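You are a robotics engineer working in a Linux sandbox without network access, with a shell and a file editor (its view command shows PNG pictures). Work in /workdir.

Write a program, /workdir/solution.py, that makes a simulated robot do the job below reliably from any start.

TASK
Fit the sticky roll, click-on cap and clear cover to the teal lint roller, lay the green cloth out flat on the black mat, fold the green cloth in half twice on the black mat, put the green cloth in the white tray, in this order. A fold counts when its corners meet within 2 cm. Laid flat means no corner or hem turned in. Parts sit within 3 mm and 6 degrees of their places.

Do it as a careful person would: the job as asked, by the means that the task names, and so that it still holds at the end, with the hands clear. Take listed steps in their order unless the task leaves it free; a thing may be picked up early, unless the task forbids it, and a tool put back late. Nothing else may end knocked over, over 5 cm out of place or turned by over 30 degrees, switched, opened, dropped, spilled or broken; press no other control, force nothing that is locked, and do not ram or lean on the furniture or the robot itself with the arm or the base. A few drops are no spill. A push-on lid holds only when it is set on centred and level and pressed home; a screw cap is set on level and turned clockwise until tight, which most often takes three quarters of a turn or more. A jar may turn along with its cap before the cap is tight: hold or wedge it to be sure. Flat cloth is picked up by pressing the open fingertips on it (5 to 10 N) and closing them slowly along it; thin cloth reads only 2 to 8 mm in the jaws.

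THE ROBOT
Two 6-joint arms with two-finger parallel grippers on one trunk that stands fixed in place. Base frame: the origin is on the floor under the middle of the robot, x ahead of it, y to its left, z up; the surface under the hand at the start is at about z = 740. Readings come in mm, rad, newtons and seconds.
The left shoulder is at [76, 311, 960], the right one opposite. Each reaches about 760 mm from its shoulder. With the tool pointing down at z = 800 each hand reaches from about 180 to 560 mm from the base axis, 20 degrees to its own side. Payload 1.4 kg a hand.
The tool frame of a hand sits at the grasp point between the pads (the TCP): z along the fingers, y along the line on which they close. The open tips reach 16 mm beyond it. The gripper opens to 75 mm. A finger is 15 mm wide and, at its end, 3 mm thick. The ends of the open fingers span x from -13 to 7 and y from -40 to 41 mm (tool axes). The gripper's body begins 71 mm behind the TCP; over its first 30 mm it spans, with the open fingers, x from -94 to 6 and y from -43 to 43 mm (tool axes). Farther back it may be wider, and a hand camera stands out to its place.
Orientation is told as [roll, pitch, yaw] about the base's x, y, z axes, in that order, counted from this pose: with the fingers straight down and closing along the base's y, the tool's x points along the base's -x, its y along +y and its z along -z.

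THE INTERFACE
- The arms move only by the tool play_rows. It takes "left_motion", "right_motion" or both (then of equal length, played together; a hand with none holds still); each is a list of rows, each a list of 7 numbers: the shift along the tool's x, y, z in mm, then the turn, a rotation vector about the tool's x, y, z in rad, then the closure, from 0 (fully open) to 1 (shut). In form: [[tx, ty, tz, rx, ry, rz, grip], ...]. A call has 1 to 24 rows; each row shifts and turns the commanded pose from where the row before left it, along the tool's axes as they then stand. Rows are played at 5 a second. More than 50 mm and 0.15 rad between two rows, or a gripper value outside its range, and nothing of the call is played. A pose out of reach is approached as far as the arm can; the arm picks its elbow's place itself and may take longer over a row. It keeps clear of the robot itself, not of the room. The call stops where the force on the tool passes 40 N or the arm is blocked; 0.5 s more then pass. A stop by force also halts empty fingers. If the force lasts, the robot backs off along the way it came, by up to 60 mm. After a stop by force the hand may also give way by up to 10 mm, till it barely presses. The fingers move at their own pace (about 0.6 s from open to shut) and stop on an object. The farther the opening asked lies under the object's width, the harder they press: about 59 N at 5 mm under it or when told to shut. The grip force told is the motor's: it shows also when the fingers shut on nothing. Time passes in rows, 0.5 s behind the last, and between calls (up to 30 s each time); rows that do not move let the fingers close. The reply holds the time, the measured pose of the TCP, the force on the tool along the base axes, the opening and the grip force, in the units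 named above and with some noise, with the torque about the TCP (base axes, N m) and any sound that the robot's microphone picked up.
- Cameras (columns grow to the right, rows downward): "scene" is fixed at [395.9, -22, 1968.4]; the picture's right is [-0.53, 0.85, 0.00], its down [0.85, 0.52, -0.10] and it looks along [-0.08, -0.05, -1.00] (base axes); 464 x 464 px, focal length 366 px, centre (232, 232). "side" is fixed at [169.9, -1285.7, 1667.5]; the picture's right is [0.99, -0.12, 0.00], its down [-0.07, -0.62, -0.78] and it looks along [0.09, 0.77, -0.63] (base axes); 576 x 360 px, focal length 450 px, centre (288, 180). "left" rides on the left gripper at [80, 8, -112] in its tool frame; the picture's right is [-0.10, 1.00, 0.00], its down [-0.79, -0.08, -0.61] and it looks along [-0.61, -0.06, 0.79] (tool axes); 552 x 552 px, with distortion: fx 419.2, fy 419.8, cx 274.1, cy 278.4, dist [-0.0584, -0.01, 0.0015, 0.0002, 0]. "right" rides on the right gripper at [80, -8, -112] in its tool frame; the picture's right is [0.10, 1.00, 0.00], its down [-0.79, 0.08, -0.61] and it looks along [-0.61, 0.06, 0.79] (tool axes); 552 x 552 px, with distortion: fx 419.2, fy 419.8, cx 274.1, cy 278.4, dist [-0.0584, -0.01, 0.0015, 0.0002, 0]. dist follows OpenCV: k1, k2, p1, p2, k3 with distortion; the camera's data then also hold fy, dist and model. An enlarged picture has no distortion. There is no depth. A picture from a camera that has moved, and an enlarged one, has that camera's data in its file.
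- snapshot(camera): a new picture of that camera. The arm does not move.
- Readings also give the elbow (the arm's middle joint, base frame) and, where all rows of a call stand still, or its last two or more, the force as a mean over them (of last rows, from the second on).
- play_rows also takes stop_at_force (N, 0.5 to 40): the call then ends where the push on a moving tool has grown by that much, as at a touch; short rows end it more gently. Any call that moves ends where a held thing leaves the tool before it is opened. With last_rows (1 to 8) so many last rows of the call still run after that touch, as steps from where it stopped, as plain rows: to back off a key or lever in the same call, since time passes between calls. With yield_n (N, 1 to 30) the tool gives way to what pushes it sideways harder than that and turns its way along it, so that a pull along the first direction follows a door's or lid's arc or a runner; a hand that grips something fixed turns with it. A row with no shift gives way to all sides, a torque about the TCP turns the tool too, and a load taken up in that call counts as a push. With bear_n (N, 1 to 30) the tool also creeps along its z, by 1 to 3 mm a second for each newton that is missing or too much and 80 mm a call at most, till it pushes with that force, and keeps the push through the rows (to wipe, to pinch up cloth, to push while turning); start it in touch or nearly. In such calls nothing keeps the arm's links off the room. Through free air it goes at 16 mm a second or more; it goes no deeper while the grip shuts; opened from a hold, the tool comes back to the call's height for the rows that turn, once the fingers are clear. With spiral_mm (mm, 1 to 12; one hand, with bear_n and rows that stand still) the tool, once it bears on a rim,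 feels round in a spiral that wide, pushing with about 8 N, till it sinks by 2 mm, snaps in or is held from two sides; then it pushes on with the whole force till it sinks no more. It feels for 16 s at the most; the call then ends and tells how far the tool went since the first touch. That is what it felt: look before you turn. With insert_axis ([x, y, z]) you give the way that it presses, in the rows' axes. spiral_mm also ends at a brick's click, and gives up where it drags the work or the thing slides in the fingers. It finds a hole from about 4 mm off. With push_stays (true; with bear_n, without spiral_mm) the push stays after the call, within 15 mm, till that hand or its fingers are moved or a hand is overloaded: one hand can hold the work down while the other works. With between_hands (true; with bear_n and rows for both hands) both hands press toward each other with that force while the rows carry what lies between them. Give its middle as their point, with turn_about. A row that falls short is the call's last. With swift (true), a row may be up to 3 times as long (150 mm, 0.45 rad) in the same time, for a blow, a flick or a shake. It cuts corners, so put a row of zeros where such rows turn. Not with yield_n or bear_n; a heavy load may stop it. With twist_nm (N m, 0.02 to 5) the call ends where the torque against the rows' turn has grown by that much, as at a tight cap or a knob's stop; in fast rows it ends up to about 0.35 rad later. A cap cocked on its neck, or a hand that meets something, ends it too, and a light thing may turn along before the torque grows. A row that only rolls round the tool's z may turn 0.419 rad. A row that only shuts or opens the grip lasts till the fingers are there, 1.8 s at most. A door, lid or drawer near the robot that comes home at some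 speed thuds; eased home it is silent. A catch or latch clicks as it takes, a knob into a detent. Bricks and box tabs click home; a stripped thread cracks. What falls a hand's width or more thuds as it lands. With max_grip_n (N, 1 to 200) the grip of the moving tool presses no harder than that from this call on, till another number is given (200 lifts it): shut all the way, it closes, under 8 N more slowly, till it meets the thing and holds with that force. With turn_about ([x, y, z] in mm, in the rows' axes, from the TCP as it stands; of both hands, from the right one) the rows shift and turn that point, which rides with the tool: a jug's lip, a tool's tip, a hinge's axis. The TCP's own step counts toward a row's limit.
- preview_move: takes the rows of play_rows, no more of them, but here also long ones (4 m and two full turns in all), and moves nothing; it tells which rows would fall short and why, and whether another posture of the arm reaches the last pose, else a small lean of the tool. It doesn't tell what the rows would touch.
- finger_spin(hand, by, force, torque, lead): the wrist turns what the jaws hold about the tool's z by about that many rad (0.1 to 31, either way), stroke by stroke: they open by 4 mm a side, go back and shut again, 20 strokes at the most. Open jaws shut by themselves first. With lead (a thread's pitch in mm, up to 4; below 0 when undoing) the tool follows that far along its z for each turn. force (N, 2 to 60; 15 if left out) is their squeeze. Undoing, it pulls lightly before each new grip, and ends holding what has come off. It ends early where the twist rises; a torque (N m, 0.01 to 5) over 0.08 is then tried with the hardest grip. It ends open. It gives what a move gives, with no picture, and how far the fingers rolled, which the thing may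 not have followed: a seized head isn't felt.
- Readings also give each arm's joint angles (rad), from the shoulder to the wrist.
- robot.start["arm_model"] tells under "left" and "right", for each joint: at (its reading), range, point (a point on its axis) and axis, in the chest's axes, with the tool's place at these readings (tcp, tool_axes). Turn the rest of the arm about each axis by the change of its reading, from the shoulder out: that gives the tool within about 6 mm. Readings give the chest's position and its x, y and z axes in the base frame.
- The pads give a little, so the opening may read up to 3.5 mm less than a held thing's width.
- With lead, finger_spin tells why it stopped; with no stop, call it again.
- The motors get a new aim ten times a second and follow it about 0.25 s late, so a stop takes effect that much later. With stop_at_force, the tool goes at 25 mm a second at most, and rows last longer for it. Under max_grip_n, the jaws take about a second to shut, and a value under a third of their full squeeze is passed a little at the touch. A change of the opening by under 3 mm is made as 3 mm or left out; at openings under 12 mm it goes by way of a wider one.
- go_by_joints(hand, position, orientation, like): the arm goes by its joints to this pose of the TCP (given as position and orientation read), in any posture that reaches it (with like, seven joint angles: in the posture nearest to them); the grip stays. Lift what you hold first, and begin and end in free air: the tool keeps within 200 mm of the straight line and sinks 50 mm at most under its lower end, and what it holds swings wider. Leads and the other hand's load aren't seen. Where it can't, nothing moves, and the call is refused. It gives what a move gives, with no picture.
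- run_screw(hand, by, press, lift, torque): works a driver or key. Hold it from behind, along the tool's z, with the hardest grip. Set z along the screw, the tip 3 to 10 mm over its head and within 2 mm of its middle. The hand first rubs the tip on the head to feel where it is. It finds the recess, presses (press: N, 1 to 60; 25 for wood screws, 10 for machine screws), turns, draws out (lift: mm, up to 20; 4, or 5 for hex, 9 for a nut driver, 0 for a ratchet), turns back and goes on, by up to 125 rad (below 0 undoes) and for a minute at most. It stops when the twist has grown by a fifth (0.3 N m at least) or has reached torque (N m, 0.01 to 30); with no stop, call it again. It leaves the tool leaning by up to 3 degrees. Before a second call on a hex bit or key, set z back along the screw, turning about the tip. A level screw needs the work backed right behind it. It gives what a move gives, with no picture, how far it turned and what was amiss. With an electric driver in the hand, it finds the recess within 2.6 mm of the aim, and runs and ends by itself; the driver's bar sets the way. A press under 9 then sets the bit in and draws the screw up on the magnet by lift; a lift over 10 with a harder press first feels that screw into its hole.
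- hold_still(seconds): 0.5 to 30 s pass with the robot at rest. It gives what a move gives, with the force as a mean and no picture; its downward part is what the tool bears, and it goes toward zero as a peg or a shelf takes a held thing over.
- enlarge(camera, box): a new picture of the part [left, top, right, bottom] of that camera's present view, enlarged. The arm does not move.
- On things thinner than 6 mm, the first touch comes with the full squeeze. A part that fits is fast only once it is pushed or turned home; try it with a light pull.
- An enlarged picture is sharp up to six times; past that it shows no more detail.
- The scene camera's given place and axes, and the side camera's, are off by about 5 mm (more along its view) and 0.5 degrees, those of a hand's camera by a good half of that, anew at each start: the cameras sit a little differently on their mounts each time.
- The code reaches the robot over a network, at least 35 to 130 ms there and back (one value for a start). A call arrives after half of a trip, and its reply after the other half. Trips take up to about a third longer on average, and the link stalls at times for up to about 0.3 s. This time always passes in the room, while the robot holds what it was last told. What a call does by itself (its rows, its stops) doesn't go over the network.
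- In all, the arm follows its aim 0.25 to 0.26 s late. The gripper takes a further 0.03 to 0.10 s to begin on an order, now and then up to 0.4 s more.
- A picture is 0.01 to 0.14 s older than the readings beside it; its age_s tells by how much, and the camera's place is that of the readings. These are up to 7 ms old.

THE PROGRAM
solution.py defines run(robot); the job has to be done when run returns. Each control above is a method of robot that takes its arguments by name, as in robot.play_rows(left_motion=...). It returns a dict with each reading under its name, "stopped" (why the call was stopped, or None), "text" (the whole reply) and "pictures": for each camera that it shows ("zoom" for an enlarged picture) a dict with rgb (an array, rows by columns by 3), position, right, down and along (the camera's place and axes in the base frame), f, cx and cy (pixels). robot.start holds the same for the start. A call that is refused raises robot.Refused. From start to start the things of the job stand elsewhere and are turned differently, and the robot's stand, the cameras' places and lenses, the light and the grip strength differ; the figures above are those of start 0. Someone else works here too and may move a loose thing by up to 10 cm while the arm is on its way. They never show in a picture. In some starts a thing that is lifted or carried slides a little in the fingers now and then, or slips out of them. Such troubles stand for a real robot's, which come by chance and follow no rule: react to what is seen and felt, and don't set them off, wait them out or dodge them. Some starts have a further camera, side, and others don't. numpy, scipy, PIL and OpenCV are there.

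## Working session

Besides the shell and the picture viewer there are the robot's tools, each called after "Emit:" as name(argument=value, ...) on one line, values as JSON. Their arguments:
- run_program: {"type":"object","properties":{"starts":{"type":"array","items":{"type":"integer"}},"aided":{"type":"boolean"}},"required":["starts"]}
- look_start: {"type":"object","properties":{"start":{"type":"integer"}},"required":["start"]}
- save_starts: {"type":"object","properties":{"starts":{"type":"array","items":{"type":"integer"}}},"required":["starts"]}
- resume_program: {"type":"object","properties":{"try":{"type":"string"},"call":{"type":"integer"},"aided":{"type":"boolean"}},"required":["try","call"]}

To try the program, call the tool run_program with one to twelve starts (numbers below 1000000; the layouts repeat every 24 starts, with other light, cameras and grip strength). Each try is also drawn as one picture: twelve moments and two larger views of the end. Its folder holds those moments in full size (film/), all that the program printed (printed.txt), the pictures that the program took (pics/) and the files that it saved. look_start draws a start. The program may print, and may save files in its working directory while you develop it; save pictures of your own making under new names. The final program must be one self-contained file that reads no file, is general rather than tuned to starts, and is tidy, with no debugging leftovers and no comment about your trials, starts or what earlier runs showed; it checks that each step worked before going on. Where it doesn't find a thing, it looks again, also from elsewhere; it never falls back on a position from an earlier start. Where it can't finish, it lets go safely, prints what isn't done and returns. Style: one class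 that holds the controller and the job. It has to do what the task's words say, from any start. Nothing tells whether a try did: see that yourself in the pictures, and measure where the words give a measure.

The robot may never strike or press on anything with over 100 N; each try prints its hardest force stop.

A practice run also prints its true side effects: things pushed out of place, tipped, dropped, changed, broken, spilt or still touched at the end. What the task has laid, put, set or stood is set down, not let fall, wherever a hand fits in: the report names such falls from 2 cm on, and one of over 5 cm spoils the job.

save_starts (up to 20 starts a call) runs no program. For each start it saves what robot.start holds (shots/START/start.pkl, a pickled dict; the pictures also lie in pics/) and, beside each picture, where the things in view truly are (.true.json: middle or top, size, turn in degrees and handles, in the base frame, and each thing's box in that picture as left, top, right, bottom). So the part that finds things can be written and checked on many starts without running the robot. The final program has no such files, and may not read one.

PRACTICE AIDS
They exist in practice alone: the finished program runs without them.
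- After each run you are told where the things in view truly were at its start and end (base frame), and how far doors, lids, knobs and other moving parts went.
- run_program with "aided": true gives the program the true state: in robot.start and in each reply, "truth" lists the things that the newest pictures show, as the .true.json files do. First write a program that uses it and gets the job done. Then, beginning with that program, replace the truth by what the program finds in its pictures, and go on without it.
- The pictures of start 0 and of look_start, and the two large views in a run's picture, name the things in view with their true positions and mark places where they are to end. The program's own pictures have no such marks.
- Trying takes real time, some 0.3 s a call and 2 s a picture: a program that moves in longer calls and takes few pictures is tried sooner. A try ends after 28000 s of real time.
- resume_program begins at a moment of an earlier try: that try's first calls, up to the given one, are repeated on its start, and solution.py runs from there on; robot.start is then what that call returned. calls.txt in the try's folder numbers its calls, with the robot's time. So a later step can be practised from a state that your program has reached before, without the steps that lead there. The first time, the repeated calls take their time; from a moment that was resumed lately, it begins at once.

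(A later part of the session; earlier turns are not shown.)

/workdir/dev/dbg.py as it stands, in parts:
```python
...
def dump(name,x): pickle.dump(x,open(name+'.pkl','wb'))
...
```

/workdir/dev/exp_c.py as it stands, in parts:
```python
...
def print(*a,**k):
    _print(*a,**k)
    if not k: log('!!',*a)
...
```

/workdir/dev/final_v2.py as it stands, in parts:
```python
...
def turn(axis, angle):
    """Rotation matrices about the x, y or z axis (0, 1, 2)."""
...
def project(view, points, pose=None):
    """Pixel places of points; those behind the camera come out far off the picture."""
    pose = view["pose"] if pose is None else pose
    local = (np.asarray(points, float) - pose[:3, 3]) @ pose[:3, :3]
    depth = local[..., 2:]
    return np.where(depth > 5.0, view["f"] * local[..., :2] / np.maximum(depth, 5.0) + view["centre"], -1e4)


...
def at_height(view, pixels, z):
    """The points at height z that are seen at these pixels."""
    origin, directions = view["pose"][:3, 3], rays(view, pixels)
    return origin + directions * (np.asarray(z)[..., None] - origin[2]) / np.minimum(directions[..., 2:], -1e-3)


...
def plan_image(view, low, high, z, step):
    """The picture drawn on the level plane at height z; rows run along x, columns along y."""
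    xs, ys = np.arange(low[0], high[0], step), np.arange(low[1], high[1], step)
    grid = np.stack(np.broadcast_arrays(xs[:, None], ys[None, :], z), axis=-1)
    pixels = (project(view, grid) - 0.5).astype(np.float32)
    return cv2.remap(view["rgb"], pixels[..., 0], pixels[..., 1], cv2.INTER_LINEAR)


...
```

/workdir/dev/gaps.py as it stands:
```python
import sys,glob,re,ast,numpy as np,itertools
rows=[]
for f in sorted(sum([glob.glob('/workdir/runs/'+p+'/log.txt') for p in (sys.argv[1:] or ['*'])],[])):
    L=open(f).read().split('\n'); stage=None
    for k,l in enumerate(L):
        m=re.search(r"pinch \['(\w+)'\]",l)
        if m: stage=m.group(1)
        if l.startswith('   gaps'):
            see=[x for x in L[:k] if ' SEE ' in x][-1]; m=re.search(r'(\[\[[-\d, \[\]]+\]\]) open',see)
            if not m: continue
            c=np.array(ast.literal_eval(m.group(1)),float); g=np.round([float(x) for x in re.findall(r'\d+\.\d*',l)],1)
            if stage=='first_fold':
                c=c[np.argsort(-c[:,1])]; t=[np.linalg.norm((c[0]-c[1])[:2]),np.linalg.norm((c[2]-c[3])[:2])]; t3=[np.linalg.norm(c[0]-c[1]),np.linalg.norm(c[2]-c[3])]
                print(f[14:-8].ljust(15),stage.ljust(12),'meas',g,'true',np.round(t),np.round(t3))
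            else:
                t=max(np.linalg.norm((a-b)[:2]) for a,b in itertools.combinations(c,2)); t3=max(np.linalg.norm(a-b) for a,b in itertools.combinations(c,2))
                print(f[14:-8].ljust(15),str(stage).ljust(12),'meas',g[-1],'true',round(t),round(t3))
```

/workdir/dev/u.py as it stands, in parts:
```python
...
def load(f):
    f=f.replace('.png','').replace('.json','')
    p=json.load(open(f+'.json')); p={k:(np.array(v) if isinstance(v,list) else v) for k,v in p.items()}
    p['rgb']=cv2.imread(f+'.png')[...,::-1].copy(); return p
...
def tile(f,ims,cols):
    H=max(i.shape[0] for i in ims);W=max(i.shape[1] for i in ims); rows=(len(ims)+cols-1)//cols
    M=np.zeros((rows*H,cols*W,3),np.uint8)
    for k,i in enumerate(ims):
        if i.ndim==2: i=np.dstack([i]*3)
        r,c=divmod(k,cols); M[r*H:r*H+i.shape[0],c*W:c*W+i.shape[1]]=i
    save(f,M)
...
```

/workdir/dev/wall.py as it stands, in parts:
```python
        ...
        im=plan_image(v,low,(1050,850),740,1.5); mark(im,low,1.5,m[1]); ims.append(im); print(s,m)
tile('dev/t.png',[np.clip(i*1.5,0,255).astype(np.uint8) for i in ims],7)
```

```bash
cd /workdir; python3 dev/gaps.py '061*' | sort -k2,2 -s | cut -c1-90; grep -v "measure\|find\|lower_on\|push\|inspect" runs/061_start19/log.txt | tail -120 | cut -c1-260
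```

```text
061_start0      first_fold   meas [4.9 2.9] true [5. 2.] [8. 6.]
061_start0      first_fold   meas [2.9 2. ] true [28. 10.] [29. 14.]
061_start0      first_fold   meas [12.5  3.1] true [9. 5.] [11.  7.]
061_start0      first_fold   meas [3.8 2.3] true [8. 4.] [16. 13.]
061_start0      first_fold   meas [3.9 2.1] true [5. 4.] [11.  8.]
061_start5      first_fold   meas [1.  2.9] true [5. 1.] [9. 4.]
061_start5      first_fold   meas [5.9 4.9] true [4. 5.] [6. 7.]
061_start5      first_fold   meas [9.6 4.2] true [8. 5.] [8. 6.]
061_start5      first_fold   meas [4.6 2.5] true [6. 3.] [8. 4.]
061_start5      first_fold   meas [31.1  9.8] true [29.  9.] [29. 15.]
061_start0      second_fold  meas 8.9 true 9 16
061_start0      second_fold  meas 24.3 true 28 30
061_start0      second_fold  meas 10.2 true 15 16
061_start0      second_fold  meas 7.3 true 9 14
061_start0      second_fold  meas 18.0 true 20 20
061_start5      second_fold  meas 9.2 true 16 16
061_start5      second_fold  meas 9.9 true 10 14
061_start5      second_fold  meas 28.4 true 31 31
061_start5      second_fold  meas 8.6 true 12 12
061_start5      second_fold  meas 23.7 true 26 30
061_start0      stow         meas 13.6 true 15 16
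061_start0      stow         meas 10.0 true 11 13
061_start0      stow         meas 15.8 true 26 28
061_start5      stow         meas 12.7 true 12 29
061_start5      stow         meas 27.0 true 24 25
061_start5      stow         meas 30.1 true 34 34
061_start5      stow         meas 25.1 true 23 24
061_start5      stow         meas 18.0 true 22 22
061_start14     first_fold   meas [11.8  7.2] true [8. 7.] [10.  7.]
061_start14     first_fold   meas [11.8 12.8] true [ 9. 12.] [ 9. 12.]
061_start14     first_fold   meas [2.  6.5] true [10.  4.] [14.  5.]
061_start14     first_fold   meas [7.1 6.8] true [7. 4.] [7. 6.]
061_start14     first_fold   meas [13.2  5.2] true [16.  4.] [20.  5.]
061_start18     first_fold   meas [6.4 4.9] true [8. 4.] [9. 8.]
061_start18     first_fold   meas [15.4  6. ] true [15.  2.] [21.  3.]
061_start18     first_fold   meas [3.  3.6] true [4. 6.] [12. 10.]
061_start18     first_fold   meas [26.4  3.5] true [25. 12.] [25. 12.]
061_start18     first_fold   meas [12.3 12.7] true [10. 11.] [15. 12.]
061_start19     first_fold   meas [4.7 4.6] true [4. 2.] [8. 5.]
061_start19     first_fold   meas [ 4.8 11.6] true [ 7. 18.] [12. 24.]
061_start21     first_fold   meas [3.9 3.6] true [5. 4.] [7. 4.]
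061_start21     first_fold   meas [2.9 3.5] true [4. 5.] [10. 11.]
061_start21     first_fold   meas [2.8 3.7] true [1. 4.] [3. 8.]
061_start21     first_fold   meas [2.9 3.4] true [26.  4.] [26. 12.]
061_start14     second_fold  meas 7.6 true 10 13
061_start14     second_fold  meas 6.3 true 13 14
061_start14     second_fold  meas 10.0 true 8 15
061_start14     second_fold  meas 14.2 true 18 18
061_start14     second_fold  meas 27.4 true 27 27
061_start18     second_fold  meas 14.1 true 18 18
061_start18     second_fold  meas 12.7 true 15 17
061_start18     second_fold  meas 9.9 true 10 14
061_start18     second_fold  meas 15.4 true 19 22
061_start18     second_fold  meas 7.4 true 23 23
061_start19     second_fold  meas 5.4 true 22 22
061_start19     second_fold  meas 6.2 true 29 29
061_start21     second_fold  meas 6.7 true 7 11
061_start21     second_fold  meas 30.5 true 30 31
061_start21     second_fold  meas 15.4 true 22 25
061_start14     stow         meas 12.9 true 23 24
061_start14     stow         meas 17.8 true 17 18
061_start14     stow         meas 17.7 true 24 26
061_start14     stow         meas 29.7 true 28 28
061_start18     stow         meas 25.4 true 30 30
061_start18     stow         meas 11.0 true 13 19
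061_start18     stow         meas 9.7 true 16 17
061_start18     stow         meas 8.4 true 20 20
061_start19     stow         meas 3.2 true 18 18
061_start19     stow         meas 4.9 true 23 23
061_start21     stow         meas 13.7 true 14 15
061_start21     stow         meas 25.1 true 23 24
061_start21     stow         meas 11.5 true 15 16
checkpoint f1 at call 364
#371 t=671 r=860  pinch ['second_fold'] [('r', 7.3, [322, 118, 739], [3, 7])] [[279, 151, 742], [263, -159, 744], [263, -157, 749], [271, 150, 759]] open 0.47 top 770
#372 t=675 r=869   carry 4 [(7.0, [329, -69, 794])] [[291, -29, 797], [260, -138, 744], [260, -135, 748], [276, -37, 813]] open 0.24 top 823
#373 t=675 r=870   farthest right [ 332.3 -136.6]
#374 t=677 r=874   carry 5 [(7.0, [330, -75, 756])] [[288, -38, 760], [260, -138, 743], [260, -136, 748], [272, -53, 778]] open 0.23 top 785
#376 t=679 r=877  targets {'right': [330, -81]}
#377 t=680 r=880    opened [[267, -47, 775], [260, -142, 742], [260, -140, 747], [262, -62, 782]] open 0.23 top 782
#380 t=685 r=887  smoothed [[263, -156, 748], [259, -142, 742], [259, -140, 745], [265, -161, 744]] open 0.26 top 771
#386 t=693 r=897  patted [[262, -156, 748], [259, -142, 742], [259, -140, 745], [265, -161, 744]] open 0.26 top 771
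#389 t=698 r=901 SEE A=25.7 sides [164, 159, 158, 161] stray 5.9 [[262, -156, 748], [259, -142, 742], [259, -140, 745], [265, -161, 744]] open 0.26 top 771
   gaps [3.4 5.4]
#389 t=698 r=901 FOLD2 [163, 156, 157, 158]
checkpoint f2 at call 389
#391 t=698 r=908 tray [ -89.2 -381. ] 0.0
#397 t=715 r=927  pinch ['stow'] [('r', 8.4, [265, -131, 740], [47, 6])] [[247, -146, 765], [257, -141, 746], [259, -139, 751], [260, -150, 760]] open 0.22 top 780
#398 t=721 r=939   carry 4 [(8.4, [397, -312, 986])] [[376, -325, 1007], [390, -320, 983], [390, -319, 994], [390, -331, 1004]] open 0.16 top 1025
#399 t=725 r=949   carry 8 [(8.4, [266, -446, 752])] [[247, -459, 775], [259, -454, 750], [260, -453, 762], [261, -464, 771]] open 0.22 top 790
#401 t=732 r=964  released [[245, -459, 773], [252, -451, 748], [252, -449, 759], [255, -464, 773]] open 0.25 top 781
#407 t=740 r=976  patted [[243, -460, 754], [249, -450, 747], [249, -448, 751], [251, -466, 750]] open 0.26 top 777
#410 t=744 r=988 tray [-125.2 -353. ] -2.0
#412 t=744 r=990 SEE A=24.4 sides [152, 157, 161, 157] stray 6.4 [[243, -460, 754], [249, -450, 747], [249, -448, 751], [251, -466, 750]] open 0.26 top 777
   gaps [5.5 3.2]
!! Trying again: the cloth is not all in the tray
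#414 t=744 r=991 SEE A=24.4 sides [152, 157, 161, 157] stray 6.5 [[243, -460, 754], [249, -450, 747], [249, -448, 751], [251, -466, 750]] open 0.26 top 777
#420 t=763 r=1018  pinch ['draw_out'] [('r', 4.5, [381, -354, 750], [-10, 28])] [[265, -440, 763], [260, -432, 748], [260, -430, 752], [258, -447, 752]] open 0.24 top 790
#422 t=772 r=1040   carry 7 [(2.1, [405, 245, 754])] [[429, 110, 762], [411, 33, 750], [407, -4, 742], [442, 91, 742]] open 0.31 top 795
#424 t=775 r=1047  released [[428, 105, 761], [410, 30, 751], [405, -6, 742], [442, 90, 742]] open 0.32 top 778
#428 t=782 r=1052 SEE A=30.3 sides [207, 183, 234, 101] stray 17.1 [[428, 105, 761], [410, 30, 751], [405, -6, 742], [442, 90, 742]] open 0.32 top 778
#435 t=797 r=1070  pinch ['lay_out'] [('l', 6.6, [417, 222, 744], [-108, 25]), ('r', 3.5, [319, 108, 742], [48, 24])] [[432, 108, 759], [402, 31, 753], [399, -6, 742], [442, 90, 742]] open 0.29 top 778
#438 t=810 r=1103   carry 11 [(5.9, [289, 79, 750]), (3.5, [285, -70, 748])] [[389, 17, 748], [399, -73, 748], [417, -162, 742], [498, 138, 765]] open 0.48 top 779
#439 t=816 r=1113    opened [[392, 16, 746], [407, -71, 748], [429, -160, 742], [498, 143, 760]] open 0.51 top 771
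#442 t=820 r=1123  smoothed [[380, 14, 749], [390, -77, 747], [429, -160, 742], [498, 142, 762]] open 0.53 top 775
#446 t=826 r=1130 SEE A=51.6 sides [207, 174, 315, 242] stray 9.0 [[380, 14, 749], [390, -77, 747], [429, -160, 742], [498, 142, 762]] open 0.53 top 775
!! Trying again: the fingers missed the cloth
#455 t=843 r=1150  released [[380, 16, 748], [390, -77, 748], [403, -152, 743], [501, 142, 748]] open 0.51 top 774
#457 t=846 r=1155  released [[380, 16, 748], [390, -77, 748], [430, -159, 742], [501, 143, 748]] open 0.53 top 774
#461 t=853 r=1159 SEE A=51.6 sides [202, 176, 324, 237] stray 34.4 [[380, 16, 748], [390, -77, 748], [430, -159, 742], [501, 143, 748]] open 0.53 top 774
#468 t=866 r=1174  pinch ['lay_out'] [('l', 2.4, [475, 131, 738], [-104, 4]), ('r', 2.4, [405, -140, 738], [76, 5])] [[384, 21, 749], [391, -77, 748], [404, -147, 756], [481, 147, 751]] open 0.49 top 772
#471 t=878 r=1205   carry 11 [(2.4, [284, 136, 746]), (2.1, [285, -137, 745])] [[569, 166, 742], [574, -154, 743], [286, -144, 759], [285, 153, 754]] open 0.93 top 759
#472 t=884 r=1215    opened [[570, 165, 742], [574, -154, 743], [263, -149, 759], [260, 154, 752]] open 0.98 top 759
#475 t=889 r=1221  smoothed [[570, 165, 742], [574, -154, 743], [258, -151, 744], [256, 155, 746]] open 0.98 top 747
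#479 t=895 r=1226 SEE A=98.9 sides [312, 315, 320, 311] stray 3.7 [[570, 165, 742], [574, -154, 743], [258, -151, 744], [256, 155, 746]] open 0.98 top 747
#479 t=895 r=1226 FLAT [[261, 158], [264, -154], [578, -153], [572, 168]]
checkpoint flat at call 479
#486 t=907 r=1238  pinch ['first_fold'] [('l', 3.1, [542, 154, 739], [-88, 12]), ('r', 2.4, [556, -139, 738], [91, 9])] [[541, 161, 742], [551, -146, 743], [268, -159, 744], [256, 155, 746]] open 0.94 top 755
#487 t=911 r=1247   carry 4 [(3.1, [327, 145, 796]), (2.4, [330, -138, 795])] [[327, 153, 798], [331, -143, 796], [270, -161, 744], [257, 154, 746]] open 0.52 top 811
#488 t=911 r=1248   farthest left [258.  153.1]
#489 t=911 r=1248   farthest right [ 269.3 -158.7]
#490 t=914 r=1255   carry 5 [(3.1, [289, 139, 750]), (2.4, [295, -150, 749])] [[289, 148, 751], [297, -155, 751], [271, -161, 744], [255, 153, 746]] open 0.51 top 765
#494 t=917 r=1263  targets {'left': [287, 143], 'right': [296, -155]}
#495 t=918 r=1266    opened [[269, 148, 763], [291, -162, 759], [271, -161, 744], [254, 153, 746]] open 0.51 top 764
#498 t=922 r=1276  smoothed [[256, 148, 755], [286, -160, 759], [268, -162, 744], [253, 154, 745]] open 0.52 top 759
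#502 t=929 r=1282 SEE A=50.3 sides [322, 159, 319, 155] stray 5.7 [[256, 148, 755], [286, -160, 759], [268, -162, 744], [253, 154, 745]] open 0.52 top 759
   gaps [ 4.8 11.6]
#502 t=929 r=1283 FOLD1 [321, 156, 318, 153]
checkpoint f1 at call 502
#510 t=943 r=1305  pinch ['second_fold'] [('r', 6.6, [322, 113, 736], [5, 7])] [[271, 149, 760], [280, -148, 760], [266, -151, 744], [284, 152, 747]] open 0.46 top 772
#511 t=947 r=1315   carry 4 [(6.6, [335, -70, 794])] [[276, -45, 817], [278, -114, 760], [264, -116, 744], [295, -33, 810]] open 0.24 top 822
#512 t=947 r=1316   farthest right [ 338.  -123.5]
#513 t=949 r=1320   carry 5 [(6.6, [336, -67, 757])] [[276, -42, 780], [278, -114, 760], [264, -116, 744], [293, -32, 773]] open 0.24 top 785
#513 t=949 r=1320  targets {'right': [335, -68]}
#514 t=950 r=1323    opened [[266, -58, 793], [278, -114, 760], [264, -116, 744], [273, -37, 778]] open 0.24 top 793
#517 t=955 r=1332  smoothed [[263, -145, 742], [271, -119, 744], [264, -116, 743], [261, -141, 746]] open 0.28 top 767
#523 t=964 r=1339  patted [[263, -145, 742], [271, -119, 744], [264, -116, 743], [260, -141, 747]] open 0.29 top 767
#526 t=968 r=1343 SEE A=27.2 sides [171, 158, 173, 159] stray 5.1 [[263, -145, 742], [271, -119, 744], [264, -116, 743], [260, -141, 747]] open 0.29 top 767
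   gaps [3.9 6.2]
#526 t=968 r=1343 FOLD2 [170, 155, 172, 156]
checkpoint f2 at call 526
#528 t=968 r=1350 tray [ -89.2 -381. ] 0.0
#534 t=985 r=1364  pinch ['stow'] [('r', 8.0, [279, -126, 739], [41, 4])] [[258, -140, 763], [279, -128, 745], [278, -131, 741], [260, -136, 764]] open 0.23 top 778
#535 t=990 r=1377   carry 4 [(8.0, [403, -313, 992])] [[381, -327, 1011], [403, -314, 995], [401, -316, 992], [382, -323, 1012]] open 0.15 top 1025
#536 t=995 r=1386   carry 8 [(8.0, [266, -449, 753])] [[246, -463, 774], [266, -449, 756], [264, -451, 753], [247, -458, 775]] open 0.21 top 791
#538 t=998 r=1391  released [[245, -467, 754], [259, -449, 752], [252, -446, 746], [242, -463, 755]] open 0.26 top 773
#544 t=1005 r=1402  patted [[244, -467, 748], [258, -450, 749], [250, -446, 746], [239, -463, 751]] open 0.27 top 773
#547 t=1010 r=1413 tray [-129.2 -357. ] -6.000000000000001
#549 t=1010 r=1415 SEE A=25.9 sides [158, 159, 168, 160] stray 6.3 [[244, -467, 748], [258, -450, 749], [250, -446, 746], [239, -463, 751]] open 0.27 top 773
   gaps [3.7 4.9]
!! Trying again: the cloth is not all in the tray
#551 t=1010 r=1416 SEE A=25.9 sides [158, 159, 168, 160] stray 6.4 [[244, -467, 748], [258, -450, 749], [250, -446, 746], [239, -463, 751]] open 0.27 top 773
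#557 t=1025 r=1435  pinch ['draw_out'] [('r', 3.1, [370, -354, 750], [-10, 27])] [[259, -462, 749], [273, -445, 750], [265, -439, 746], [272, -455, 757]] open 0.24 top 788
#559 t=1034 r=1455   carry 7 [(3.1, [407, 243, 751])] [[502, 85, 757], [386, 57, 742], [393, 35, 753], [417, 103, 765]] open 0.29 top 814
#561 t=1037 r=1461  released [[503, 84, 747], [386, 58, 743], [393, 34, 752], [416, 101, 764]] open 0.31 top 799
#565 t=1045 r=1467 SEE A=29.3 sides [106, 185, 196, 212] stray 31.7 [[503, 84, 747], [386, 58, 743], [393, 34, 752], [416, 101, 764]] open 0.31 top 799
#571 t=1055 r=1486  pinch ['draw_out'] [('l', 5.9, [337, 125, 743], [-33, 3])] [[506, 85, 747], [383, 70, 746], [371, 48, 778], [417, 97, 765]] open 0.29 top 794
#573 t=1064 r=1509   carry 7 [(4.2, [401, 229, 752])] [[506, 65, 751], [443, 165, 769], [479, 251, 811], [359, 145, 742]] open 0.3 top 811
#575 t=1067 r=1516  released [[507, 65, 751], [462, 271, 783], [486, 300, 744], [360, 142, 742]] open 0.36 top 795
#578 t=1070 r=1521 SEE A=34.3 sides [265, 166, 247, 132] stray 19.8 [[507, 65, 751], [465, 280, 767], [486, 300, 744], [360, 142, 742]] open 0.36 top 795
#584 t=1081 r=1538  pinch ['draw_out'] [('l', 2.1, [472, 254, 742], [-5, 5])] [[507, 66, 750], [464, 255, 773], [489, 299, 747], [360, 144, 742]] open 0.36 top 797
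#586 t=1091 r=1559   carry 7 [(2.1, [396, 238, 742])] [[488, 102, 743], [389, 239, 773], [378, 95, 742], [366, -174, 742]] open 0.62 top 777
#588 t=1094 r=1563  released [[488, 102, 743], [379, 260, 746], [378, 95, 742], [366, -175, 742]] open 0.63 top 776
#591 t=1098 r=1566 SEE A=62.3 sides [401, 165, 420, 187] stray 69.4 [[488, 102, 743], [379, 260, 746], [378, 95, 742], [366, -175, 742]] open 0.63 top 776
#598 t=1116 r=1590  pinch ['lay_out'] [('l', 4.2, [461, 96, 739], [-114, 5]), ('r', 7.3, [358, -153, 740], [66, 4])] [[469, 111, 741], [378, 261, 746], [378, 96, 742], [350, -166, 746]] open 0.55 top 779
#601 t=1128 r=1617   carry 11 [(3.8, [276, 127, 744]), (2.8, [290, -129, 749])] [[278, 145, 746], [556, 166, 742], [571, -152, 742], [289, -145, 747]] open 0.85 top 773
#602 t=1130 r=1619    opened [[256, 144, 762], [557, 167, 742], [572, -151, 742], [305, -147, 745]] open 0.92 top 772
#605 t=1134 r=1626  smoothed [[247, 148, 745], [557, 167, 742], [572, -151, 742], [259, -158, 748]] open 0.98 top 754
#609 t=1141 r=1632 SEE A=98.0 sides [304, 318, 318, 313] stray 7.5 [[247, 148, 745], [557, 167, 742], [572, -151, 742], [259, -158, 748]] open 0.98 top 754
#616 t=1160 r=1654  pinch ['lay_out'] [('l', 3.8, [545, 151, 739], [-88, 9]), ('r', 3.8, [559, -137, 737], [93, 3])] [[277, 166, 745], [555, 166, 741], [554, -151, 741], [273, -150, 747]] open 0.92 top 755
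#619 t=1172 r=1681   carry 11 [(3.8, [278, 137, 745]), (3.1, [283, -143, 745])] [[548, 177, 743], [292, 142, 746], [284, -154, 743], [569, -141, 744]] open 0.89 top 764
#620 t=1173 r=1684    opened [[548, 176, 743], [305, 144, 745], [299, -153, 743], [569, -141, 744]] open 0.89 top 773
#623 t=1177 r=1691  smoothed [[548, 176, 743], [244, 150, 757], [262, -157, 753], [569, -141, 744]] open 1.0 top 757
#627 t=1184 r=1697 SEE A=99.3 sides [316, 315, 319, 313] stray 5.7 [[548, 176, 743], [244, 150, 757], [262, -157, 753], [569, -141, 744]] open 1.0 top 757
#627 t=1184 r=1697 FLAT [[239, 155], [260, -160], [574, -142], [551, 176]]
checkpoint flat at call 627
!! Trying again: the fingers missed the cloth
#638 t=1201 r=1723  released [[533, 175, 742], [258, 158, 758], [261, -154, 753], [572, -139, 741]] open 0.98 top 758
#641 t=1204 r=1729  released [[555, 179, 742], [257, 156, 758], [268, -157, 752], [579, -136, 741]] open 1.0 top 758
#645 t=1210 r=1736 SEE A=101.0 sides [318, 317, 320, 317] stray 9.7 [[564, 173, 743], [258, 156, 759], [267, -156, 752], [578, -144, 743]] open 1.0 top 759
!! Trying again: the fingers missed the cloth
#654 t=1228 r=1760  released [[534, 170, 742], [259, 146, 758], [280, -165, 752], [591, -138, 743]] open 0.98 top 758
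#656 t=1236 r=1773  released [[562, 173, 743], [260, 146, 758], [280, -165, 752], [591, -138, 743]] open 1.0 top 758
#660 t=1243 r=1778 SEE A=99.5 sides [319, 315, 319, 311] stray 9.4 [[562, 173, 743], [260, 146, 758], [280, -165, 752], [591, -138, 743]] open 1.0 top 758
#660 t=1243 r=1778 FLAT [[251, 150], [276, -168], [590, -140], [560, 177]]
checkpoint flat at call 660
!! Trying again: the fingers missed the cloth
#669 t=1258 r=1798  released [[531, 170, 741], [260, 140, 758], [290, -171, 752], [600, -135, 742]] open 0.98 top 758
#671 t=1266 r=1809  released [[560, 173, 743], [260, 140, 758], [290, -171, 752], [600, -135, 742]] open 1.0 top 758
#675 t=1272 r=1815 SEE A=99.5 sides [319, 316, 318, 310] stray 9.4 [[560, 173, 743], [260, 140, 758], [290, -171, 752], [600, -135, 742]] open 1.0 top 758
#675 t=1272 r=1815 FLAT [[251, 143], [286, -174], [600, -137], [559, 178]]
checkpoint flat at call 675
!! Trying again: the fingers missed the cloth
```

View /workdir/runs/061_start19/film.png

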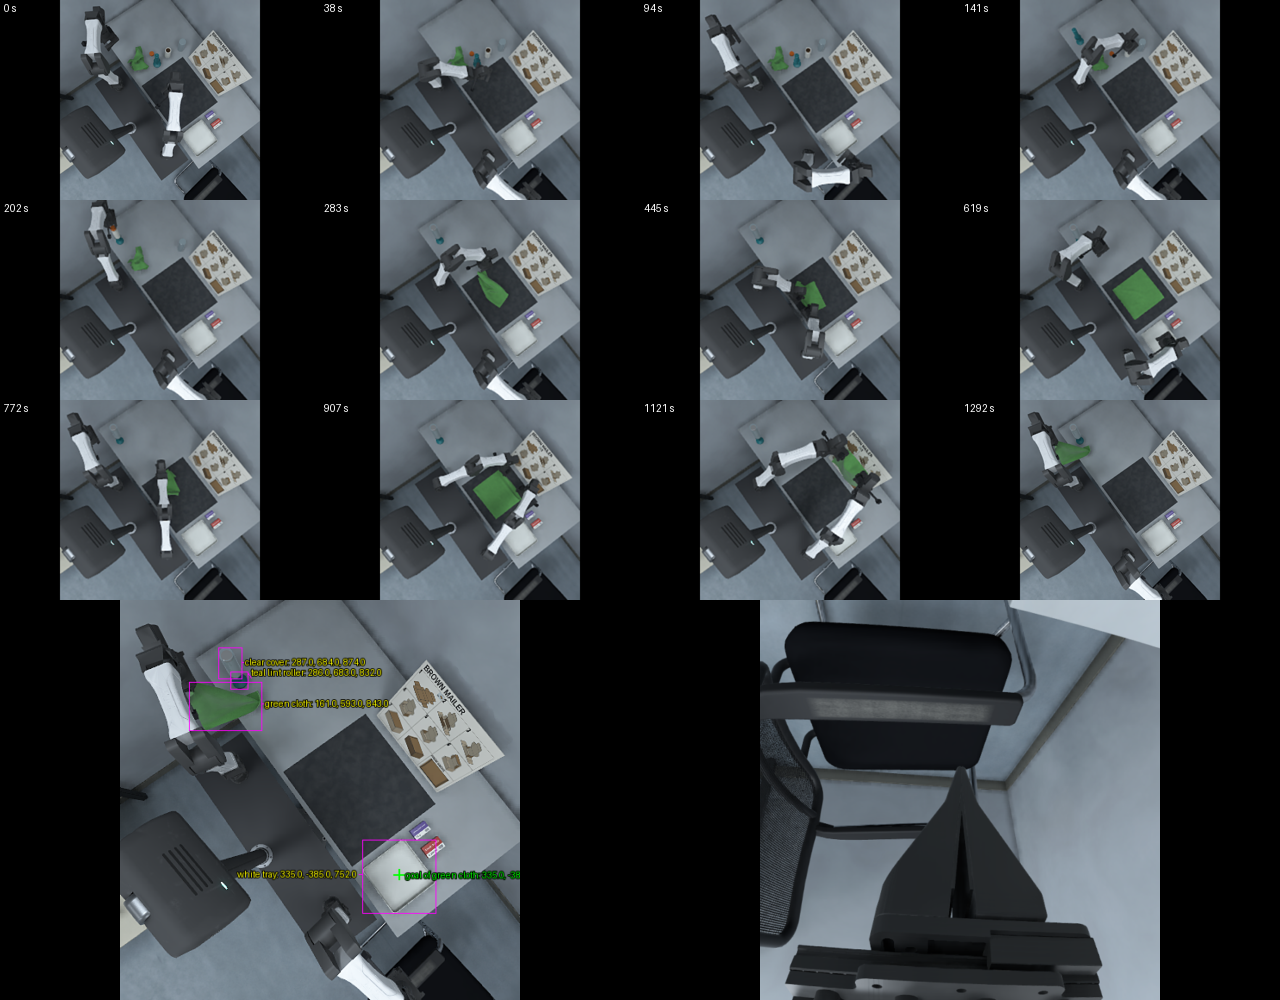

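```bash
cd /workdir && grep -n -i "force on the tool\|blocked\|out of reach\|no clear\|REFUSED" runs/061_*/log.txt | cut -c1-250; grep -n -B12 -A6 "force on the tool" runs/061_start19/log.txt | cut -c1-250 | head -90; grep -n -B6 -A3 "no clear" runs/061_start5/log.txt | cut -c1-250 | head -40
```

```text
runs/061_start14/log.txt:235:  #670 play_rows t=1231.5: right hand out of reach, approached as far as the arm can: row 2 (row 2: the arm would meet the robot's body; short by 7.0 mm and 0.017 rad)
runs/061_start19/log.txt:72:  #301 play_rows t=526.0: right hand out of reach, approached as far as the arm can: row 11 (row 11: the arm would meet the other arm; short by 7.0 mm and 0.017 rad)
runs/061_start19/log.txt:78:  #320 play_rows t=571.0: right hand out of reach, approached as far as the arm can: row 2 (row 2: the arm would meet the robot's body; short by 4.0 mm and 0.0 rad)
runs/061_start19/log.txt:155:  #509 play_rows t=942.2: stopped in row 1 (right hand): the force on the tool passed its limit at 40 N (the readings are from after the stop); the commanded pose is now the measured one
runs/061_start19/log.txt:203:  #633 play_rows t=1195.0: stopped in row 2 (right hand): the force on the tool passed its limit at 40 N (the readings are from after the stop); the commanded pose is now the measured one
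runs/061_start19/log.txt:206:  #639 play_rows t=1201.7: stopped in row 1 (right hand): the force on the tool passed its limit at 40 N (the readings are from after the stop); the commanded pose is now the measured one
runs/061_start21/log.txt:139:  #464 play_rows t=891.9: left hand out of reach, approached as far as the arm can: row 1 (row 1: the arm would meet the robot's body; short by 4.0 mm and 0.017 rad)
runs/061_start21/log.txt:306:  #927 play_rows t=1915.5: left hand out of reach, approached as far as the arm can: row 2 (row 2: the arm would meet the robot's body; short by 7.0 mm and 0.017 rad)
runs/061_start5/log.txt:386:!! Trying again: no clear way for the left arm
runs/061_start5/log.txt:387:!! Trying again: no clear way for the left arm
runs/061_start5/log.txt:388:!! Trying again: no clear way for the left arm
143-#486 t=907 r=1238  pinch ['first_fold'] [('l', 3.1, [542, 154, 739], [-88, 12]), ('r', 2.4, [556, -139, 738], [91, 9])] [[541, 161, 742], [551, -146, 743], [268, -159, 744], [256, 155, 746]] open 0.94 top 755
144-#487 t=911 r=1247   carry 4 [(3.1, [327, 145, 796]), (2.4, [330, -138, 795])] [[327, 153, 798], [331, -143, 796], [270, -161, 744], [257, 154, 746]] open 0.52 top 811
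145-#488 t=911 r=1248   farthest left [258.  153.1]
146-#489 t=911 r=1248   farthest right [ 269.3 -158.7]
147-#490 t=914 r=1255   carry 5 [(3.1, [289, 139, 750]), (2.4, [295, -150, 749])] [[289, 148, 751], [297, -155, 751], [271, -161, 744], [255, 153, 746]] open 0.51 top 765
148-#494 t=917 r=1263  targets {'left': [287, 143], 'right': [296, -155]}
149-#495 t=918 r=1266    opened [[269, 148, 763], [291, -162, 759], [271, -161, 744], [254, 153, 746]] open 0.51 top 764
150-#498 t=922 r=1276  smoothed [[256, 148, 755], [286, -160, 759], [268, -162, 744], [253, 154, 745]] open 0.52 top 759
151-#502 t=929 r=1282 SEE A=50.3 sides [322, 159, 319, 155] stray 5.7 [[256, 148, 755], [286, -160, 759], [268, -162, 744], [253, 154, 745]] open 0.52 top 759
152-   gaps [ 4.8 11.6]
153-#502 t=929 r=1283 FOLD1 [321, 156, 318, 153]
154-checkpoint f1 at call 502
155:  #509 play_rows t=942.2: stopped in row 1 (right hand): the force on the tool passed its limit at 40 N (the readings are from after the stop); the commanded pose is now the measured one
156-#510 t=943 r=1305  pinch ['second_fold'] [('r', 6.6, [322, 113, 736], [5, 7])] [[271, 149, 760], [280, -148, 760], [266, -151, 744], [284, 152, 747]] open 0.46 top 772
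157-#511 t=947 r=1315   carry 4 [(6.6, [335, -70, 794])] [[276, -45, 817], [278, -114, 760], [264, -116, 744], [295, -33, 810]] open 0.24 top 822
158-#512 t=947 r=1316   farthest right [ 338.  -123.5]
159-#513 t=949 r=1320   carry 5 [(6.6, [336, -67, 757])] [[276, -42, 780], [278, -114, 760], [264, -116, 744], [293, -32, 773]] open 0.24 top 785
160-#513 t=949 r=1320  targets {'right': [335, -68]}
161-#514 t=950 r=1323    opened [[266, -58, 793], [278, -114, 760], [264, -116, 744], [273, -37, 778]] open 0.24 top 793
--
191-#598 t=1116 r=1590  pinch ['lay_out'] [('l', 4.2, [461, 96, 739], [-114, 5]), ('r', 7.3, [358, -153, 740], [66, 4])] [[469, 111, 741], [378, 261, 746], [378, 96, 742], [350, -166, 746]] open 0.55 top 779
192-#601 t=1128 r=1617   carry 11 [(3.8, [276, 127, 744]), (2.8, [290, -129, 749])] [[278, 145, 746], [556, 166, 742], [571, -152, 742], [289, -145, 747]] open 0.85 top 773
193-#602 t=1130 r=1619    opened [[256, 144, 762], [557, 167, 742], [572, -151, 742], [305, -147, 745]] open 0.92 top 772
194-#605 t=1134 r=1626  smoothed [[247, 148, 745], [557, 167, 742], [572, -151, 742], [259, -158, 748]] open 0.98 top 754
195-#609 t=1141 r=1632 SEE A=98.0 sides [304, 318, 318, 313] stray 7.5 [[247, 148, 745], [557, 167, 742], [572, -151, 742], [259, -158, 748]] open 0.98 top 754
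196-#616 t=1160 r=1654  pinch ['lay_out'] [('l', 3.8, [545, 151, 739], [-88, 9]), ('r', 3.8, [559, -137, 737], [93, 3])] [[277, 166, 745], [555, 166, 741], [554, -151, 741], [273, -150, 747]] open 0.92 top 755
197-#619 t=1172 r=1681   carry 11 [(3.8, [278, 137, 745]), (3.1, [283, -143, 745])] [[548, 177, 743], [292, 142, 746], [284, -154, 743], [569, -141, 744]] open 0.89 top 764
198-#620 t=1173 r=1684    opened [[548, 176, 743], [305, 144, 745], [299, -153, 743], [569, -141, 744]] open 0.89 top 773
199-#623 t=1177 r=1691  smoothed [[548, 176, 743], [244, 150, 757], [262, -157, 753], [569, -141, 744]] open 1.0 top 757
200-#627 t=1184 r=1697 SEE A=99.3 sides [316, 315, 319, 313] stray 5.7 [[548, 176, 743], [244, 150, 757], [262, -157, 753], [569, -141, 744]] open 1.0 top 757
201-#627 t=1184 r=1697 FLAT [[239, 155], [260, -160], [574, -142], [551, 176]]
202-checkpoint flat at call 627
203:  #633 play_rows t=1195.0: stopped in row 2 (right hand): the force on the tool passed its limit at 40 N (the readings are from after the stop); the commanded pose is now the measured one
204-!! Trying again: the fingers missed the cloth
205-#638 t=1201 r=1723  released [[533, 175, 742], [258, 158, 758], [261, -154, 753], [572, -139, 741]] open 0.98 top 758
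206:  #639 play_rows t=1201.7: stopped in row 1 (right hand): the force on the tool passed its limit at 40 N (the readings are from after the stop); the commanded pose is now the measured one
207-#641 t=1204 r=1729  released [[555, 179, 742], [257, 156, 758], [268, -157, 752], [579, -136, 741]] open 1.0 top 758
208-#645 t=1210 r=1736 SEE A=101.0 sides [318, 317, 320, 317] stray 9.7 [[564, 173, 743], [258, 156, 759], [267, -156, 752], [578, -144, 743]] open 1.0 top 759
209-!! Trying again: the fingers missed the cloth
210-#654 t=1228 r=1760  released [[534, 170, 742], [259, 146, 758], [280, -165, 752], [591, -138, 743]] open 0.98 top 758
211-#656 t=1236 r=1773  released [[562, 173, 743], [260, 146, 758], [280, -165, 752], [591, -138, 743]] open 1.0 top 758
212-#660 t=1243 r=1778 SEE A=99.5 sides [319, 315, 319, 311] stray 9.4 [[562, 173, 743], [260, 146, 758], [280, -165, 752], [591, -138, 743]] open 1.0 top 758
380-#1100 t=2276 r=3444    opened [[261, -258, 762], [566, -268, 746], [494, -171, 745], [273, 19, 771]] open 0.75 top 771
381-#1103 t=2280 r=3451  smoothed [[253, -261, 753], [566, -268, 746], [494, -171, 745], [259, 24, 771]] open 0.76 top 771
382-#1107 t=2287 r=3457 SEE A=74.1 sides [287, 313, 188, 325] stray 3.3 [[253, -261, 753], [566, -268, 746], [494, -171, 745], [259, 24, 771]] open 0.76 top 771
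383-!! Trying again: the fingers missed the cloth
384-#1118 t=2318 r=3491  released [[283, -268, 744], [567, -271, 745], [495, -177, 745], [259, 17, 771]] open 0.73 top 771
385-#1120 t=2321 r=3496  released [[260, -270, 748], [567, -271, 745], [495, -177, 745], [259, 17, 771]] open 0.75 top 771
386:!! Trying again: no clear way for the left arm
387:!! Trying again: no clear way for the left arm
388:!! Trying again: no clear way for the left arm
389-#1124 t=2331 r=3505 SEE A=73.8 sides [287, 313, 186, 329] stray 5.4 [[260, -270, 748], [567, -271, 745], [495, -177, 745], [259, 17, 771]] open 0.75 top 771
390-#1131 t=2345 r=3524  pinch ['lay_out'] [('l', 4.0, [284, -23, 740], [-90, 4]), ('r', 2.8, [284, -254, 744], [91, 24])] [[286, -256, 761], [567, -270, 745], [495, -176, 745], [262, -10, 778]] open 0.7 top 778
391-#1134 t=2357 r=3556   carry 11 [(4.0, [288, -18, 744]), (2.4, [289, -247, 749])] [[290, -249, 768], [576, -261, 746], [503, -166, 745], [270, 1, 783]] open 0.71 top 783
```

```bash
cd /workdir && for s in 0 5 14 18 19 21; do echo == $s; grep " tray \|fingers missed\|FLAT\|FOLD\|STOWED\|!!" runs/061_start$s/log.txt | sed 's/r=[0-9]* //; s/Trying again: //' | cut -c1-70 | awk '{$1="";printf "%s |",$0}' | sed 's/FLAT \[\[[^|]*|/FLAT|/g; s/FOLD\([12]\) \[[^|]*|/F\1|/g'; echo; done
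```

```text
== 0
 t=351 FLAT| t=386 F1| t=426 F2| t=426 tray [ -91.4 -379.5] 0.0 | t=470 tray [-107.4 -379.5] 0.0 | the cloth is not neatly folded | t=639 FLAT| t=679 F1| t=720 F2| t=720 tray [ -91.4 -377.5] 0.0 | t=765 tray [ -91.4 -379.5] 0.0 | the cloth is not neatly folded | t=956 FLAT| t=992 F1| t=1032 F2| t=1032 tray [ -91.4 -377.5] 0.0 | t=1076 tray [ -91.4 -379.5] 0.0 | t=1076 STOWED | the fingers missed the cloth | the cloth could not be carried: stopped in row 5 (right hand): the | the fingers missed the cloth | the fingers missed the cloth | the fingers missed the cloth | t=1266 FLAT| t=1302 F1| t=1348 F2| t=1348 tray [ -91.4 -377.5] 0.0 | t=1393 tray [-109.4 -379.5] 0.0 | t=1393 STOWED | the fingers missed the cloth | t=1857 FLAT| t=1893 F1| t=1938 F2| t=1938 tray [ -91.4 -377.5] 0.0 | t=1983 tray [ -91.4 -379.5] 0.0 | t=1983 STOWED |
== 5
 t=397 FLAT| t=433 F1| t=475 F2| t=475 tray [ -91.4 -379.1] 0.0 | t=520 tray [ -91.4 -379.1] 0.0 | t=520 STOWED | the cloth could not be carried: stopped in row 5 (right hand): the | the cloth could not be carried: stopped in row 3 (left hand): the h | t=1059 FLAT| t=1103 F1| t=1142 F2| t=1142 tray [ -91.4 -379.1] 0.0 | t=1186 tray [ -91.4 -379.1] 0.0 | t=1186 STOWED | the cloth could not be carried: stopped in row 4 (right hand): the | the cloth could not be carried: stopped in row 4 (left hand): the h | the fingers missed the cloth | the cloth could not be carried: stopped in row 5 (right hand): the | t=1545 FLAT| t=1586 F1| t=1624 F2| t=1624 tray [ -91.4 -379.1] 0.0 | t=1670 tray [ -91.4 -379.1] 0.0 | t=1670 STOWED | t=1836 FLAT| t=1875 F1| t=1914 F2| t=1914 tray [ -91.4 -379.1] 0.0 | t=1959 tray [ -91.4 -379.1] 0.0 | t=1959 STOWED | the fingers missed the cloth | no clear way for the left arm | no clear way for the left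 arm | no clear way for the left arm | the fingers missed the cloth | t=2579 FLAT| t=2617 F1| t=2662 F2| t=2662 tray [ -91.4 -379.1] 0.0 | t=2707 tray [ -91.4 -379.1] 0.0 | t=2707 STOWED |
== 14
 t=354 FLAT| t=389 F1| t=431 F2| t=431 tray [ -93.4 -380.7] 0.0 | t=475 tray [-115.4 -380.7] 0.0 | the cloth is not neatly folded | t=590 FLAT| t=630 F1| t=674 F2| t=674 tray [ -93.4 -380.7] 0.0 | t=716 tray [-105.4 -380.7] 0.0 | t=716 STOWED | the cloth could not be carried: it slipped out of the fingers | t=1029 FLAT| t=1067 F1| t=1107 F2| t=1107 tray [ -93.4 -380.7] 0.0 | t=1149 tray [-103.4 -380.7] 0.0 | t=1149 STOWED | the cloth could not be carried: stopped in row 5 (right hand): the | the fingers missed the cloth | the cloth could not be carried: stopped in row 5 (left hand): the h | t=1526 FLAT| t=1566 F1| t=1604 F2| t=1604 tray [ -91.4 -380.7] 0.0 | t=1647 tray [-105.4 -356.7] 0.0 | the cloth is not all in the tray | t=1800 FLAT| t=1835 F1| t=1872 F2| t=1872 tray [ -91.4 -380.7] 0.0 | t=1915 tray [-105.4 -380.7] 0.0 | t=1915 STOWED |
== 18
 t=426 FLAT| t=460 F1| t=506 F2| t=506 tray [ -88. -380.8] 0.0 | t=551 tray [ -88. -380.8] 0.0 | t=551 STOWED | t=675 FLAT| t=714 F1| t=756 F2| t=756 tray [ -88. -380.8] 0.0 | t=799 tray [ -88. -380.8] 0.0 | t=799 STOWED | t=1053 FLAT| t=1090 F1| t=1131 F2| t=1131 tray [ -88. -380.8] 0.0 | t=1175 tray [ -88. -380.8] 0.0 | the cloth is not neatly folded | t=1499 FLAT| t=1536 F1| t=1582 F2| t=1582 tray [ -88. -380.8] 0.0 | t=1632 tray [ -88. -360.8] 0.0 | t=1632 STOWED | the fingers missed the cloth | the fingers missed the cloth | the fingers missed the cloth | t=1837 FLAT| t=1879 F1| t=1920 F2| t=1920 tray [ -88. -380.8] 0.0 | t=1963 tray [ -88. -362.8] 0.0 | t=1963 STOWED |
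== 19
 the fingers missed the cloth | the arms were stopped on their way | t=623 FLAT| t=654 F1| t=698 F2| t=698 tray [ -89.2 -381. ] 0.0 | t=744 tray [-125.2 -353. ] -2.0 | the cloth is not all in the tray | the fingers missed the cloth | t=895 FLAT| t=929 F1| t=968 F2| t=968 tray [ -89.2 -381. ] 0.0 | t=1010 tray [-129.2 -357. ] -6.000000000000001 | the cloth is not all in the tray | t=1184 FLAT| the fingers missed the cloth | the fingers missed the cloth | t=1243 FLAT| the fingers missed the cloth | t=1272 FLAT| the fingers missed the cloth |
== 21
 the cloth could not be carried: stopped in row 4 (left hand): the h | t=547 FLAT| t=584 F1| t=628 F2| t=628 tray [ -86.4 -379.9] 0.0 | t=672 tray [ -86.4 -379.9] 0.0 | t=672 STOWED | the cloth could not be carried: stopped in row 5 (right hand): the | the fingers missed the cloth | t=900 FLAT| t=942 F1| the cloth is not neatly folded | t=1173 FLAT| t=1206 F1| t=1244 F2| t=1244 tray [ -86.4 -379.9] 0.0 | t=1292 tray [ -86.4 -379.9] 0.0 | t=1292 STOWED | t=1557 FLAT| the cloth is not neatly folded | t=1925 FLAT| t=1971 F1| t=2010 F2| t=2010 tray [ -86.4 -379.9] 0.0 | t=2054 tray [ -86.4 -379.9] 0.0 | t=2054 STOWED |
```

```bash
cd /workdir && cat > dev/foldset.py <<'E'
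# collects the see_folded pictures of runs with true corners -> dev/cache/fold_<run>.pkl
import sys,pickle,glob,os; sys.path.insert(0,'dev')
import numpy as np
exec(open('dev/final_v2.py').read())
for d in sorted(sum([glob.glob('/workdir/runs/'+p) for p in sys.argv[1:]],[])):
    if not os.path.exists(d+'/data.pkl'): continue
    D=pickle.load(open(d+'/data.pkl','rb')); S=D['state']; out=[]; hands=[]; trays=[]
    for v in D['v']:
        if 'truth' not in v or 'green cloth' not in v['truth'] or 'black mat' not in v['truth']: continue
        m=np.array(v['truth']['black mat']['top']); C=(np.array(v['truth']['green cloth']['own_corners'])-m)@turn(2,S['mat'][2]).T+[S['mat'][0],S['mat'][1],740]
        w={k:x for k,x in v.items() if k not in('truth','poses','hold')}; w['C']=C; w['run']=os.path.basename(d); w['mat']=S['mat']
        if 'farthest' in v['tag']: hands.append(w)
        elif 'see_tray' in v['tag']: trays.append(w)
        elif 'see_folded' in v['tag']: w['hands']=hands; hands=[]; out.append(w)
    pickle.dump((out,trays),open('dev/cache/fold_'+os.path.basename(d)+'.pkl','wb')); print(d,len(out),len(trays))
E
python3 dev/foldset.py '061*'; cat > dev/foldview.py <<'E'
import sys,pickle,glob; sys.path.insert(0,'dev')
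from u import tile
import numpy as np
exec(''.join(open(f).read() for f in sorted(glob.glob('src/[a-b]_*.py'))))
stage=sys.argv[1]; ims=[]
for f in sorted(sum([glob.glob('dev/cache/fold_'+p+'.pkl') for p in sys.argv[2:]],[])):
    for v in pickle.load(open(f,'rb'))[0]:
        C=v['C']; t=max(np.linalg.norm((a-b)[:2]) for a,b in itertools.combinations(C,2)); t3=max(np.linalg.norm(a-b) for a,b in itertools.combinations(C,2))
        st='first' if t>100 else 'stow' if C[:,1].mean()<v['mat'][1]-260 else 'second'
        if st!=stage: continue
        c=C.mean(0); low=c[:2]-32; im=plan_image(v,low,c[:2]+48,c[2],0.25)
        im=np.clip(im*(190/np.percentile(im[...,1],90)),0,255).astype(np.uint8).copy()
        for p in C:
            q=(at_height(v,project(v,p),c[2])[:2]-low)/0.25; cv2.circle(im,(int(q[1]),int(q[0])),3,(255,0,0),-1); cv2.putText(im,'%d'%(p[2]-740),(int(q[1])+4,int(q[0])),0,0.4,(255,255,0))
        m=v['folded'][0][1][1] if 'folded' in v else -1
        cv2.putText(im,f"{v['run'][4:]} {v['tag'].split()[0]} m{m:.0f} t{t:.0f}/{t3:.0f}",(2,14),0,0.55,(255,255,255) if t3<20 else (255,80,255),2); ims.append(im)
tile('dev/t.png',ims,6)
E
python3 dev/foldview.py stow '061*'
```

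```text
/workdir/runs/061_start0 15 20
/workdir/runs/061_start14 15 20
/workdir/runs/061_start18 15 20
/workdir/runs/061_start19 6 8
/workdir/runs/061_start21 12 12
/workdir/runs/061_start5 15 20
```

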